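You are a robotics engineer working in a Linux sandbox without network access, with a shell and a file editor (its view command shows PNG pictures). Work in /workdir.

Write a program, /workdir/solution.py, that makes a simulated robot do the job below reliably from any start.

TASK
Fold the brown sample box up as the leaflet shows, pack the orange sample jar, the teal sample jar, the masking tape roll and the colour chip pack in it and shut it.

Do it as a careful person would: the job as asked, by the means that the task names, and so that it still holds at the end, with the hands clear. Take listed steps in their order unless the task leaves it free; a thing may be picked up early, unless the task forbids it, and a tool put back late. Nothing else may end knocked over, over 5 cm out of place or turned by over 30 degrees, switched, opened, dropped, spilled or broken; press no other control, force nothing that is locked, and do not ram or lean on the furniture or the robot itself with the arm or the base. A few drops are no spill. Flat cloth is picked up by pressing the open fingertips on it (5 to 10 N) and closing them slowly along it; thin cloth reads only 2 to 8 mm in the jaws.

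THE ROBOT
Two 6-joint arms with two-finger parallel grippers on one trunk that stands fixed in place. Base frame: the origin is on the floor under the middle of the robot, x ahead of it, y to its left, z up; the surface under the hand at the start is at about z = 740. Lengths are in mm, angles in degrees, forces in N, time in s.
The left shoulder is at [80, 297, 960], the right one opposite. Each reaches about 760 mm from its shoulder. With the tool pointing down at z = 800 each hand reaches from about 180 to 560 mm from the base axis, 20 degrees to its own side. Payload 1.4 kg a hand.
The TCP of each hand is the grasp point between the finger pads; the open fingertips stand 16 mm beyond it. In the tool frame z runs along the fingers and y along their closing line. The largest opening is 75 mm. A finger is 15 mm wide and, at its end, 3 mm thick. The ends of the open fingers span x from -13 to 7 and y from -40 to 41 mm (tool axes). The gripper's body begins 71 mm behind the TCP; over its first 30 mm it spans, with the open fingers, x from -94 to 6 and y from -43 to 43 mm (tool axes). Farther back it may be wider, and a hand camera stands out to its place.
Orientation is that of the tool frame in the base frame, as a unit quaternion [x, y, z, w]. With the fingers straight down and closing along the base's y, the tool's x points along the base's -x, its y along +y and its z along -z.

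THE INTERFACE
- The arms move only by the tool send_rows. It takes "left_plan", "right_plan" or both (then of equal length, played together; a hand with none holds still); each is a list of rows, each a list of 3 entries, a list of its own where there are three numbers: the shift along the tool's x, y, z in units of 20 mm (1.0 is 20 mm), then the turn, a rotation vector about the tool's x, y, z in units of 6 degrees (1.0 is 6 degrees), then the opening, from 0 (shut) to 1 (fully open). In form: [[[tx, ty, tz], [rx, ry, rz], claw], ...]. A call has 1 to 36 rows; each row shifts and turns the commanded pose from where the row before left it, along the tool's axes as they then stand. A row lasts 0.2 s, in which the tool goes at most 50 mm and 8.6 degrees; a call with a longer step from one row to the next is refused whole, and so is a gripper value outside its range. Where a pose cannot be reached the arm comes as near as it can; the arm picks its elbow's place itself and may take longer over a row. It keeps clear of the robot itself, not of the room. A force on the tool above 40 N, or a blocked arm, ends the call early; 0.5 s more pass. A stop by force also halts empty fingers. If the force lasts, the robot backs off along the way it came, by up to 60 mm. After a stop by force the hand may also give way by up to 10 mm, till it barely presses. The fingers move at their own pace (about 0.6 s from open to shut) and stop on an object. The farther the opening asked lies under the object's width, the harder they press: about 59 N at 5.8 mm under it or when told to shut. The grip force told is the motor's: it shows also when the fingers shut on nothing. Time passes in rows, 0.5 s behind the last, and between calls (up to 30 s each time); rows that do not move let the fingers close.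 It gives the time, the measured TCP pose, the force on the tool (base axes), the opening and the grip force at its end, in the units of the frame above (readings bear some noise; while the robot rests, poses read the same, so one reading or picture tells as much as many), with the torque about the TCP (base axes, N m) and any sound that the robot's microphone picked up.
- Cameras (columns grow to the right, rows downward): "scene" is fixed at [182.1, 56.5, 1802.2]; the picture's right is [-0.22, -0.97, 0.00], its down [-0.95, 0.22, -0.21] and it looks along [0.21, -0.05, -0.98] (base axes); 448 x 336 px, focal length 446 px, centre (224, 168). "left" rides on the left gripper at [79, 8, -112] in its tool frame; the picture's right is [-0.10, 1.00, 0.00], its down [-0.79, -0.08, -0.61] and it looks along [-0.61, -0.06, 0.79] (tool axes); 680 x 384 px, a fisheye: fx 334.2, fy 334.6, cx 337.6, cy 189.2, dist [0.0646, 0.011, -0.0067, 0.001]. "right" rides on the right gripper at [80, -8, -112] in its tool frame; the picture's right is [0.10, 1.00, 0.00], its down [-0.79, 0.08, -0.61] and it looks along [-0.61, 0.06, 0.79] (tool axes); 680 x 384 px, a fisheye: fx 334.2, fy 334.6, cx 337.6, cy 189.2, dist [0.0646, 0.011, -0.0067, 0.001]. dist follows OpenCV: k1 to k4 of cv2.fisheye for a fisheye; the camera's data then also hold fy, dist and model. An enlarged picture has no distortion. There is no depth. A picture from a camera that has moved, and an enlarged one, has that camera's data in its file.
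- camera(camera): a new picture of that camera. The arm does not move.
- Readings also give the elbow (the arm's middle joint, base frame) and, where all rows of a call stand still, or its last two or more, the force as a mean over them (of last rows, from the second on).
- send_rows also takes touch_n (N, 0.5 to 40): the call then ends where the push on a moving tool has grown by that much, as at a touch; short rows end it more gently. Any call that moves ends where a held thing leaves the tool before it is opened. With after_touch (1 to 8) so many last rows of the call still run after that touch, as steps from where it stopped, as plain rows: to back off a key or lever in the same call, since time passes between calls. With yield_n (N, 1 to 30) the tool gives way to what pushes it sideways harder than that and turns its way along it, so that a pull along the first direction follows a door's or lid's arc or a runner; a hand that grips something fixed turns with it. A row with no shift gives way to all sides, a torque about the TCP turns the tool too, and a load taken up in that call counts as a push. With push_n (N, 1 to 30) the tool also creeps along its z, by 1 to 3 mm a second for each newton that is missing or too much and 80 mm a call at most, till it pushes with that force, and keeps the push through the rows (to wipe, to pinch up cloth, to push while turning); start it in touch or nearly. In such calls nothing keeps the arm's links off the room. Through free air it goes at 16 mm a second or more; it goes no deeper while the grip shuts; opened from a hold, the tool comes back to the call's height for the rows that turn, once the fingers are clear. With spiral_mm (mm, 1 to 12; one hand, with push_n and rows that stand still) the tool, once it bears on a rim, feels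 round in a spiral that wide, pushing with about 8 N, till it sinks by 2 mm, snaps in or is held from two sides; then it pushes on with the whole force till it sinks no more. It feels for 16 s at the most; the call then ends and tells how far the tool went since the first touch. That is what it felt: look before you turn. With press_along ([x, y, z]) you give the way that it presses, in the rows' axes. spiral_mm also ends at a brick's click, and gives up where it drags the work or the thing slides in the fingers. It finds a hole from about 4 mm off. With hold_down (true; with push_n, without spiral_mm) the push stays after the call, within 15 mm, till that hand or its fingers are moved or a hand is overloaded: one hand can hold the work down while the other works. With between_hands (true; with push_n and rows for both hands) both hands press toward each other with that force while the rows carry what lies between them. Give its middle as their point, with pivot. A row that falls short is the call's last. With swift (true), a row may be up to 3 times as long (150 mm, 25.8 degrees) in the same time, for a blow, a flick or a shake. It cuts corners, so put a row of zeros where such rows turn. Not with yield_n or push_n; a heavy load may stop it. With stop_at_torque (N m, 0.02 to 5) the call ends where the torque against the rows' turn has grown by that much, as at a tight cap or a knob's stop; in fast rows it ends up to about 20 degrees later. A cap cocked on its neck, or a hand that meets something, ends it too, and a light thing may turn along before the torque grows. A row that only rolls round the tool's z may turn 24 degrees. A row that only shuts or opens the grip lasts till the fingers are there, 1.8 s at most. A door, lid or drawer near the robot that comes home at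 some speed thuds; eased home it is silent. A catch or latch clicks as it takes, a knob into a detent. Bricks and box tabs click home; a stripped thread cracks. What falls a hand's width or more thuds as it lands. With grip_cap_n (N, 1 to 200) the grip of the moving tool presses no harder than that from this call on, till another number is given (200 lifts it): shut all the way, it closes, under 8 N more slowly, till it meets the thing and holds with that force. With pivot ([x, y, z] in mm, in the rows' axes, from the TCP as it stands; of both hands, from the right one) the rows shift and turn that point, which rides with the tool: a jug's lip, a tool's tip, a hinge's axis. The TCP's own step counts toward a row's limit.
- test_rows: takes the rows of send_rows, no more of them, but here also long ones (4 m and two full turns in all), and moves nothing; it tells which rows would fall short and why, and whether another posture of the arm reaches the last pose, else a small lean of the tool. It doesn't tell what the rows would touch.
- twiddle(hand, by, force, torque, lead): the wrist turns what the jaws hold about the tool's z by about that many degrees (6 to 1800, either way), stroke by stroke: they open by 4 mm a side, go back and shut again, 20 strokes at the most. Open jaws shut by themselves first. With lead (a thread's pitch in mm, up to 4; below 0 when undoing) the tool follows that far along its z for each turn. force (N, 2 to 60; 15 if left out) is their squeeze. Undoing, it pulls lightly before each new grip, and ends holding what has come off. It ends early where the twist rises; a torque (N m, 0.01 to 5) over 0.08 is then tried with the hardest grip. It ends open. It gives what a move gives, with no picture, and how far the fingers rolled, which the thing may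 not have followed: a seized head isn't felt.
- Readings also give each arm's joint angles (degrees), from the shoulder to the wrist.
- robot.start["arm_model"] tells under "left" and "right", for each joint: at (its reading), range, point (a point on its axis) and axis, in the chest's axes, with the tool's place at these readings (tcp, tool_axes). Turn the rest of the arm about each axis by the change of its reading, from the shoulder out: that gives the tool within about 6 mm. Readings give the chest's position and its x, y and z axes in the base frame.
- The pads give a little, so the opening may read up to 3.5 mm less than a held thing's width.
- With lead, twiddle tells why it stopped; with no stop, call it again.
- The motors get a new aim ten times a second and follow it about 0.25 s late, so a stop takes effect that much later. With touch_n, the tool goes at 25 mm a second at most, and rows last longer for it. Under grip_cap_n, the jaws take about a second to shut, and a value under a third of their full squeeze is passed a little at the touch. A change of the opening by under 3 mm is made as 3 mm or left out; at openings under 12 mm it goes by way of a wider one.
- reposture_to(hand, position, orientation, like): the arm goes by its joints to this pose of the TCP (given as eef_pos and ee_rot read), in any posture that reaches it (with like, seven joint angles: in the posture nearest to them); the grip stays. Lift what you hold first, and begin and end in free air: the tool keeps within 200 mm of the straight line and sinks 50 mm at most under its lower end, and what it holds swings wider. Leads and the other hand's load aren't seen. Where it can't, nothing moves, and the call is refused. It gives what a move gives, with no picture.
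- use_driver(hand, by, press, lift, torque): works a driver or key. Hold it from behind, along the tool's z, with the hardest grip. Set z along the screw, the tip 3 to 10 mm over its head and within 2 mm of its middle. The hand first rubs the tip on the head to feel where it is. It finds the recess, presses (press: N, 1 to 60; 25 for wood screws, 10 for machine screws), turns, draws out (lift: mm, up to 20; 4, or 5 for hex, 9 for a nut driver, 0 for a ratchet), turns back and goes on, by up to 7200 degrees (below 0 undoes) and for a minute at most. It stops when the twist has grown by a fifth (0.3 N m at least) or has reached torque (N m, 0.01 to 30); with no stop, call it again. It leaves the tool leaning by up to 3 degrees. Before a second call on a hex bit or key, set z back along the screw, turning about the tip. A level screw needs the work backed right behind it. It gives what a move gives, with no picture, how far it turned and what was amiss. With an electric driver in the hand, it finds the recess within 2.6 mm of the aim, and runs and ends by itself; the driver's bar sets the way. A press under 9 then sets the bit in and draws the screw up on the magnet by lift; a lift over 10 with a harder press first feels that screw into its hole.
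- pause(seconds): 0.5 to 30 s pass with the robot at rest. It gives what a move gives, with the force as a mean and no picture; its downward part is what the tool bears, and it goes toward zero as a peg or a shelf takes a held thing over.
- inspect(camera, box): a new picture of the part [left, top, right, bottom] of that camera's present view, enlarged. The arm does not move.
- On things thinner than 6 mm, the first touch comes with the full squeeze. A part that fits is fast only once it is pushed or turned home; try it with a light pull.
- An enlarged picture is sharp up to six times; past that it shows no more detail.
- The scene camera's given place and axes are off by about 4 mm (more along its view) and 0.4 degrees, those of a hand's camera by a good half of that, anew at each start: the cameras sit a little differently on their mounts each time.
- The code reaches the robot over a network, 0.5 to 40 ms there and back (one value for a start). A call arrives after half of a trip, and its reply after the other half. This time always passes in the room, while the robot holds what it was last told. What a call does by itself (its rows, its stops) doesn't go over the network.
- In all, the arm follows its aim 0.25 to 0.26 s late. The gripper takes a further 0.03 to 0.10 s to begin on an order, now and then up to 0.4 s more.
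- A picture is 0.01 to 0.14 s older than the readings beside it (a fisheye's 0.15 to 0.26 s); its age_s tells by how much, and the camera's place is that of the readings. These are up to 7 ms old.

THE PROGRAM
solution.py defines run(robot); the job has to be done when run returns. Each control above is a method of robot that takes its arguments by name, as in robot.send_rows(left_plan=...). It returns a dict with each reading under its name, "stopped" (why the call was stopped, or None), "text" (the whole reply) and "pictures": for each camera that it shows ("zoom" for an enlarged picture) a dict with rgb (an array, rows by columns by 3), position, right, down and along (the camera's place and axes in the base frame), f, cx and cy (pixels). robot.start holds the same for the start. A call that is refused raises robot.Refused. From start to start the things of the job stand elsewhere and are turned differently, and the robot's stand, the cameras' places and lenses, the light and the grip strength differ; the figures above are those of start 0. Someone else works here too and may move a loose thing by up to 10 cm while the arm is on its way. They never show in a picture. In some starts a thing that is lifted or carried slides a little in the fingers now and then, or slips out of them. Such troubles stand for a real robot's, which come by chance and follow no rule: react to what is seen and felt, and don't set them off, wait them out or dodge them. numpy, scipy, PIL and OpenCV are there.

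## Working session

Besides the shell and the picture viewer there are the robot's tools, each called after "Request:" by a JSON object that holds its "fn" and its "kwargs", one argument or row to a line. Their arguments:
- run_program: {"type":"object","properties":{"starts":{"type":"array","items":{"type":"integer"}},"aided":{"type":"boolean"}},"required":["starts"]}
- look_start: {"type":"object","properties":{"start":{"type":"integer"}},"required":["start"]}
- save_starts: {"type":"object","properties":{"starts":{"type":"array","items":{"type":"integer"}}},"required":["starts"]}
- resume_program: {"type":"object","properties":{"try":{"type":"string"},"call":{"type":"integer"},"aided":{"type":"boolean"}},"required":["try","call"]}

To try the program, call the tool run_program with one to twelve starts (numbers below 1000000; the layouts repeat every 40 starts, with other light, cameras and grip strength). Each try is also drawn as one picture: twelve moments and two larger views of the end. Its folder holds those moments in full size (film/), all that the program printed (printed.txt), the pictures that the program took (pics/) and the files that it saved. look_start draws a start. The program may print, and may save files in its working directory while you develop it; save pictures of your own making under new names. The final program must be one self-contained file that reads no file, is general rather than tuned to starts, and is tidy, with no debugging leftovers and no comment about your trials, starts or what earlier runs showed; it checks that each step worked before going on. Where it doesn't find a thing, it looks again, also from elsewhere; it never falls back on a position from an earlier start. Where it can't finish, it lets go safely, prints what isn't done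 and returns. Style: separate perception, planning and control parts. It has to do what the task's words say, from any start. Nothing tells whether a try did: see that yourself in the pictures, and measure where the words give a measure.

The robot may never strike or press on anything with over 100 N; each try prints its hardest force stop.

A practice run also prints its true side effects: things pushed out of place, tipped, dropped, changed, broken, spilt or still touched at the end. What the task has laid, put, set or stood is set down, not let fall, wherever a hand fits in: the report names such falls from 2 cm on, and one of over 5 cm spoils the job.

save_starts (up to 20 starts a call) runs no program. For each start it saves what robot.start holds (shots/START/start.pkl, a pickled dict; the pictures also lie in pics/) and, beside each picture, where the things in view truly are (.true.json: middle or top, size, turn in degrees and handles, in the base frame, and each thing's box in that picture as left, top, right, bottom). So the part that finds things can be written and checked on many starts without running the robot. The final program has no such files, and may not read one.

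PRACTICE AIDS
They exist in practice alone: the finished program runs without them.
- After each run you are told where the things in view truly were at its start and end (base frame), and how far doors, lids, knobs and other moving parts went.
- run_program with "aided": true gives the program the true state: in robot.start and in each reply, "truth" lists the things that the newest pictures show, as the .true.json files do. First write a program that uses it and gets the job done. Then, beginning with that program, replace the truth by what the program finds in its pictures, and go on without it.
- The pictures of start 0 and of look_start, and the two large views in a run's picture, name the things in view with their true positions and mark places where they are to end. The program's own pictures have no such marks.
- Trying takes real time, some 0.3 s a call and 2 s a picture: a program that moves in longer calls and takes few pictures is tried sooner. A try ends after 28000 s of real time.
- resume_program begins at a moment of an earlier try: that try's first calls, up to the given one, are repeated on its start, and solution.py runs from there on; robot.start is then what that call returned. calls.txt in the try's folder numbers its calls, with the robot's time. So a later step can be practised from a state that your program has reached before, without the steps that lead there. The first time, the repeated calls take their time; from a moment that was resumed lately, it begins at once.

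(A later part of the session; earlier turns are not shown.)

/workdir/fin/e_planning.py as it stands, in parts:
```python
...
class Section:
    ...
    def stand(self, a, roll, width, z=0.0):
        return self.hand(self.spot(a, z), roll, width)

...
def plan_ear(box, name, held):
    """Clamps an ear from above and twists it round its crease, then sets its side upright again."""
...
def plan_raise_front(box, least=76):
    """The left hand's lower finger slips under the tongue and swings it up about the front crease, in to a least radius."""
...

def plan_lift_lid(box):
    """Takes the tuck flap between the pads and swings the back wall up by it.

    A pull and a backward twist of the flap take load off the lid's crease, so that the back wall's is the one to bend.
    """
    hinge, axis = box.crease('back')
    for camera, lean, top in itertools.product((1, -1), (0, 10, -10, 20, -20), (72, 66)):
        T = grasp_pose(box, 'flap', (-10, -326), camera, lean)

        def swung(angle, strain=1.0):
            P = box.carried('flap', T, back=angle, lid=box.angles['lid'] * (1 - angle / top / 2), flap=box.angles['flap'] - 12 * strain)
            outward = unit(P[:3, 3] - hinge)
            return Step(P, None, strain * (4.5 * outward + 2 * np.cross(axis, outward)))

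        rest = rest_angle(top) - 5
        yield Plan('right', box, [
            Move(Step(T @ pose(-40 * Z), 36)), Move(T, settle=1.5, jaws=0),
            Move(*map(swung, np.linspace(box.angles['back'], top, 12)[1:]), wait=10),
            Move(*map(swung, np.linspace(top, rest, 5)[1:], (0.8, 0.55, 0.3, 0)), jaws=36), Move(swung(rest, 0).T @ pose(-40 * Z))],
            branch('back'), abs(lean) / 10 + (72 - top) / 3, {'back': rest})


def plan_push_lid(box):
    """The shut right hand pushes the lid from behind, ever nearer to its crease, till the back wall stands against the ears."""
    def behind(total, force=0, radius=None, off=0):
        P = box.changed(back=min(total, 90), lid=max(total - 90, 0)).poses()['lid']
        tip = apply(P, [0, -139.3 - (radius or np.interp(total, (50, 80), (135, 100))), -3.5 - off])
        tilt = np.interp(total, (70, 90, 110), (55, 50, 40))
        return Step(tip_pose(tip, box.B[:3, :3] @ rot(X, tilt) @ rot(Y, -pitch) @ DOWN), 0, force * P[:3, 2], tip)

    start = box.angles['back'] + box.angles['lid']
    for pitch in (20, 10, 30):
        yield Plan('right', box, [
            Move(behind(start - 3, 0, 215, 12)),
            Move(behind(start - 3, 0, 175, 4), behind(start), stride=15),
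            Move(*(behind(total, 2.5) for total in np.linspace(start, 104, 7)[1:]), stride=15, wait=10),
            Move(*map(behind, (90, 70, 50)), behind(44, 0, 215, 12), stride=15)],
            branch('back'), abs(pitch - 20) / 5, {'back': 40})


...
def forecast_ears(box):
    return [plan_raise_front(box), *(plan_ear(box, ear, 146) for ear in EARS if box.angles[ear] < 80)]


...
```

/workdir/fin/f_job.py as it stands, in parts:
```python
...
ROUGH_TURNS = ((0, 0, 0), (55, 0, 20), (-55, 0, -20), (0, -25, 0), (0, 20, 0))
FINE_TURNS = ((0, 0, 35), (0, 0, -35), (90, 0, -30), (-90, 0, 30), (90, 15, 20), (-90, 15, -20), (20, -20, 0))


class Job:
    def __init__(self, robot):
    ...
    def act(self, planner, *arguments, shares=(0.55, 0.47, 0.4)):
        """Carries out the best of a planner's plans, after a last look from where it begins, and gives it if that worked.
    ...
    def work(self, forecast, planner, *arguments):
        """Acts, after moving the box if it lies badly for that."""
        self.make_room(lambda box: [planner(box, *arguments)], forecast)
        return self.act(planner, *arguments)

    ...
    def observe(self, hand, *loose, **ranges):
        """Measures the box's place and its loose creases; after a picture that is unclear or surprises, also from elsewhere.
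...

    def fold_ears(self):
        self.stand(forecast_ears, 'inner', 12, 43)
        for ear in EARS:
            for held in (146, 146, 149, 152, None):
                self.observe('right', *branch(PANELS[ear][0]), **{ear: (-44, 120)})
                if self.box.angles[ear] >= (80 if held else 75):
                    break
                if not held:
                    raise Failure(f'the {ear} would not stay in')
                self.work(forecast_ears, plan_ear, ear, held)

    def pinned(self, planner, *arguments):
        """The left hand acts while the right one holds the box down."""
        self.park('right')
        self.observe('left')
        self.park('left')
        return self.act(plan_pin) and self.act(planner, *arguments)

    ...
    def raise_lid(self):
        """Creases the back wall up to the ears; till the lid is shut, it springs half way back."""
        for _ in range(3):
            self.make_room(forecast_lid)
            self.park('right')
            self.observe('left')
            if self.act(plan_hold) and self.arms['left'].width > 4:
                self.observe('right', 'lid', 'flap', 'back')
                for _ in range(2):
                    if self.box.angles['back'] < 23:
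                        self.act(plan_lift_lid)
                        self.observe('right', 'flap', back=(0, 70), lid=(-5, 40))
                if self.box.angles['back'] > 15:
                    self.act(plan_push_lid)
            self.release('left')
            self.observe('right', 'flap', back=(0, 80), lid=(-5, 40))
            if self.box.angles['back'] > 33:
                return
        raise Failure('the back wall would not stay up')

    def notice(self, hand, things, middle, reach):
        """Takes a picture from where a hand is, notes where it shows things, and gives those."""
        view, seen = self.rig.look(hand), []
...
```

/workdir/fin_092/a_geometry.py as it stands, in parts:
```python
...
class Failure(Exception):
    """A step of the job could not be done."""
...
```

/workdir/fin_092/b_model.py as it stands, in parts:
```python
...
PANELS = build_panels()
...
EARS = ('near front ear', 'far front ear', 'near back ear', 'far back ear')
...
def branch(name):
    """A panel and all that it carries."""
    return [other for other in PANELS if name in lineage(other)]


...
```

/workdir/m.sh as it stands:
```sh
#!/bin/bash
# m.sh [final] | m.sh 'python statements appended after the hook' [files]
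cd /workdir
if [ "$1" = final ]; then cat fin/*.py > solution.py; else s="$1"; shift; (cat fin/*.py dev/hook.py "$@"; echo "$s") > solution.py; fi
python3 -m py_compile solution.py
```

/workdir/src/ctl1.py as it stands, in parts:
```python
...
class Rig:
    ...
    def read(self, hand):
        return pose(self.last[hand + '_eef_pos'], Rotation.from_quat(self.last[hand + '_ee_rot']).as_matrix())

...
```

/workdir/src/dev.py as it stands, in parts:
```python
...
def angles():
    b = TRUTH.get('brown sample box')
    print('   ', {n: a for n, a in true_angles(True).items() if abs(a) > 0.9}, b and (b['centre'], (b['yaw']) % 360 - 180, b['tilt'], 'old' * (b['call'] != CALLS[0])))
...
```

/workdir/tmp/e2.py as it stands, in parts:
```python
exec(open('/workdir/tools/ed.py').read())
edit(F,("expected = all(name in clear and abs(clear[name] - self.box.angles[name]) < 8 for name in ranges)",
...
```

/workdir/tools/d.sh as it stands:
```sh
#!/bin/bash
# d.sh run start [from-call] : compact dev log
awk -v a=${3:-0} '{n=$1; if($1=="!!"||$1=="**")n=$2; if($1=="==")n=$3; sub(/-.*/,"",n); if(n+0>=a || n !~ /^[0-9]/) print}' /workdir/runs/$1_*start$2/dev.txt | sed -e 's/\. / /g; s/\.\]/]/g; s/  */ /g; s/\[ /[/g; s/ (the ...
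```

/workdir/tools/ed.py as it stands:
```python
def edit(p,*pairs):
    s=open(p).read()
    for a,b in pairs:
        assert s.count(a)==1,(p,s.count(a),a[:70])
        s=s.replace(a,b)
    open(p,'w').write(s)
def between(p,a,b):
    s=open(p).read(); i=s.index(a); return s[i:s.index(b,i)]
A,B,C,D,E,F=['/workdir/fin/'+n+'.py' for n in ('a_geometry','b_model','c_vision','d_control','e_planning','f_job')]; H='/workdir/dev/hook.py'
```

Request:
{"fn": "resume_program", "kwargs": {
  "try": "092_start21",
  "call": 714,
  "aided": true
}}

```text
start 21: the program ran to its end; ended at 3068 s after 722 calls; force stops 0; side effects: none; picture: runs/093_start21/film.png
truly, at the start (base frame, mm): brown sample box middle [396.0, -242.0, 741.0], turned 157.0 degrees; orange sample jar middle [322.0, 130.0, 759.0], turned -85.0 degrees; brown sample box inside top [395.0, -243.0, 743.0], turned 157.0 degrees; teal sample jar middle [329.0, 55.0, 759.0], turned -85.0 degrees; masking tape roll middle [412.0, 136.0, 753.0], turned -175.0 degrees; colour chip pack middle [418.0, 61.0, 753.0], turned -85.0 degrees; folded teal t-shirt middle [414.0, 328.0, 792.0], turned -90.0 degrees; brown sample box right front ear middle [330.0, -92.0, 741.0], turned to -0.0 degrees (shut 90.0, open 0.0); brown sample box right side middle [287.0, -196.0, 741.0], turned to 0.0 degrees (shut 90.0, open 0.0); folded teal t-shirt middle [427.0, 327.0, 771.0], turned -89.0 degrees; brown sample box front wall middle [439.0, -137.0, 741.0], turned to -0.0 degrees (shut 90.0, open 0.0); folded teal t-shirt middle [418.0, 330.0, 750.0], turned -91.0 degrees; brown sample box wall top middle [451.0, -109.0, 741.0], turned to -0.0 degrees (shut 90.0, open 0.0); brown sample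 box inner wall middle [462.0, -82.0, 741.0], turned to -0.0 degrees (shut 90.0, open 0.0); brown sample box right back ear middle [243.0, -300.0, 741.0], turned to 0.0 degrees (shut 90.0, open 0.0); brown sample box back wall middle [352.0, -346.0, 741.0], turned to -0.0 degrees (shut 90.0, open 0.0)
truly, at the end (base frame, mm): brown sample box middle [460.0, -216.0, 741.0], turned 169.0 degrees; orange sample jar middle [322.0, 130.0, 759.0], turned -85.0 degrees; brown sample box inside top [460.0, -218.0, 743.0], turned 169.0 degrees; teal sample jar middle [329.0, 55.0, 759.0], turned -85.0 degrees; masking tape roll middle [412.0, 136.0, 753.0], turned -175.0 degrees; colour chip pack middle [418.0, 61.0, 753.0], turned -85.0 degrees; brown sample box lid flap middle [420.0, -417.0, 926.0], turned to 42.1 degrees (shut 90.0, open 0.0); brown sample box right lid wing middle [342.0, -353.0, 845.0], turned to 83.9 degrees (shut 90.0, open 0.0); folded teal t-shirt middle [414.0, 328.0, 792.0], turned -90.0 degrees; folded teal t-shirt middle [427.0, 327.0, 771.0], turned -89.0 degrees; brown sample box lid middle [426.0, -386.0, 833.0], turned to 42.7 degrees (shut 90.0, open 0.0); folded teal t-shirt middle [418.0, 330.0, 750.0], turned -91.0 degrees; mini roller sleeve middle [267.0, -771.0, 770.0], turned 180.0 degrees; sanding block middle [357.0, -725.0, 758.0], turned -90.0 degrees; brown sample box left lid wing middle [515.0, -387.0, 845.0], turned to 87.3 degrees (shut 90.0, open 0.0); brown sample box right back ear middle [381.0, -290.0, 768.0], turned to 82.2 degrees (shut 90.0, open 0.0)
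truly, parts that move: brown sample box right front ear turns from 90 (shut) to 0 (open) degrees: -0 at the start, -20.6 to 146.5 on the way, 89.6 at the end; brown sample box right side turns from 90 (shut) to 0 (open) degrees: 0 at the start, 0 to 143.6 on the way, 89.2 at the end; brown sample box front wall turns from 90 (shut) to 0 (open) degrees: -0 at the start, -0.2 to 91.6 on the way, 89.5 at the end; brown sample box wall top turns from 90 (shut) to 0 (open) degrees: -0 at the start, -0.4 to 94.7 on the way, 89.3 at the end; brown sample box inner wall turns from 90 (shut) to 0 (open) degrees: -0 at the start, -0 to 109.4 on the way, 89.9 at the end; brown sample box right back ear turns from 90 (shut) to 0 (open) degrees: 0 at the start, -20.6 to 138.5 on the way, 82.2 at the end; brown sample box back wall turns from 90 (shut) to 0 (open) degrees: -0 at the start, -1 to 20.3 on the way, 20.3 at the end; brown sample box right lid wing turns from 90 (shut) to 0 (open) degrees: 0 at the start, 0 to 146 on the way, 83.9 at the end
FAILED in raise_lid the back wall would not stay up
```

Request:
{"fn": "resume_program", "kwargs": {
  "try": "092_start18",
  "call": 798,
  "aided": true
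}}

```text
start 18: the program ran to its end; ended at 1856 s after 75 calls; force stops 0; side effects: none; picture: runs/094_start18/film.png
truly, at the start (base frame, mm): brown sample box middle [348.0, -145.0, 741.0], turned -151.0 degrees; orange sample jar middle [351.0, 206.0, 759.0], turned -87.0 degrees; brown sample box inside top [349.0, -147.0, 743.0], turned -151.0 degrees; teal sample jar middle [354.0, 130.0, 759.0], turned -87.0 degrees; masking tape roll middle [441.0, 208.0, 753.0], turned -177.0 degrees; colour chip pack middle [444.0, 132.0, 753.0], turned -87.0 degrees; brown sample box front wall middle [294.0, -46.0, 741.0], turned to -0.0 degrees (shut 90.0, open 0.0); brown sample box wall top middle [279.0, -20.0, 741.0], turned to 0.0 degrees (shut 90.0, open 0.0); brown sample box inner wall middle [265.0, 6.0, 741.0], turned to 0.0 degrees (shut 90.0, open 0.0); brown sample box right front ear middle [190.0, -103.0, 741.0], turned to -0.0 degrees (shut 90.0, open 0.0); brown sample box right side middle [244.0, -202.0, 741.0], turned to 0.0 degrees (shut 90.0, open 0.0); brown sample box left front ear middle [397.0, 10.0, 741.0], turned to -0.0 degrees (shut 90.0, open 0.0); picking tray middle [400.0, 170.0, 747.0], turned -87.0 degrees; brown sample box left side middle [452.0, -88.0, 741.0], turned to 0.0 degrees (shut 90.0, open 0.0); brown sample box back wall middle [402.0, -245.0, 741.0], turned to -0.0 degrees (shut 90.0, open 0.0); brown sample box right back ear middle [298.0, -301.0, 741.0], turned to 0.0 degrees (shut 90.0, open 0.0)
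truly, at the end (base frame, mm): brown sample box middle [373.0, -111.0, 741.0], turned -177.0 degrees; orange sample jar middle [392.0, -154.0, 758.0], turned -83.0 degrees; brown sample box inside top [373.0, -112.0, 743.0], turned -177.0 degrees; teal sample jar middle [328.0, -160.0, 758.0], turned 160.0 degrees; masking tape roll middle [407.0, -83.0, 752.0], turned 46.0 degrees; colour chip pack middle [333.0, -90.0, 752.0], turned -146.0 degrees; folded teal t-shirt middle [414.0, 428.0, 792.0], turned -90.0 degrees; mini roller sleeve middle [267.0, -671.0, 770.0], turned 180.0 degrees; folded teal t-shirt middle [427.0, 427.0, 771.0], turned -89.0 degrees; sanding block middle [357.0, -625.0, 758.0], turned -90.0 degrees; folded teal t-shirt middle [418.0, 430.0, 750.0], turned -91.0 degrees; stencil brush middle [267.0, -729.0, 781.0], turned 180.0 degrees; pink tape roll middle [267.0, -796.0, 749.0], turned 180.0 degrees; brown sample box right back ear middle [316.0, -198.0, 768.0], turned to 89.5 degrees (shut 90.0, open 0.0); picking tray middle [394.0, 163.0, 747.0], turned -86.0 degrees; brown sample box back wall middle [378.0, -198.0, 768.0], turned to 87.7 degrees (shut 90.0, open 0.0)
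truly, parts that move: brown sample box front wall turns from 90 (shut) to 0 (open) degrees: -0 at the start, -0.3 to 90.6 on the way, 89.5 at the end; brown sample box wall top turns from 90 (shut) to 0 (open) degrees: 0 at the start, -0.4 to 91.9 on the way, 88.2 at the end; brown sample box inner wall turns from 90 (shut) to 0 (open) degrees: 0 at the start, 0 to 112.4 on the way, 91 at the end; brown sample box right front ear turns from 90 (shut) to 0 (open) degrees: -0 at the start, -46.2 to 145.5 on the way, 89.6 at the end; brown sample box right side turns from 90 (shut) to 0 (open) degrees: 0 at the start, 0 to 151.3 on the way, 90.1 at the end; brown sample box left front ear turns from 90 (shut) to 0 (open) degrees: -0 at the start, -29.2 to 145.3 on the way, 89.6 at the end; brown sample box left side turns from 90 (shut) to 0 (open) degrees: 0 at the start, 0 to 148.5 on the way, 89.7 at the end; brown sample box back wall turns from 90 (shut) to 0 (open) degrees: -0 at the start, -0.9 to 90.5 on the way, 87.7 at the end
```

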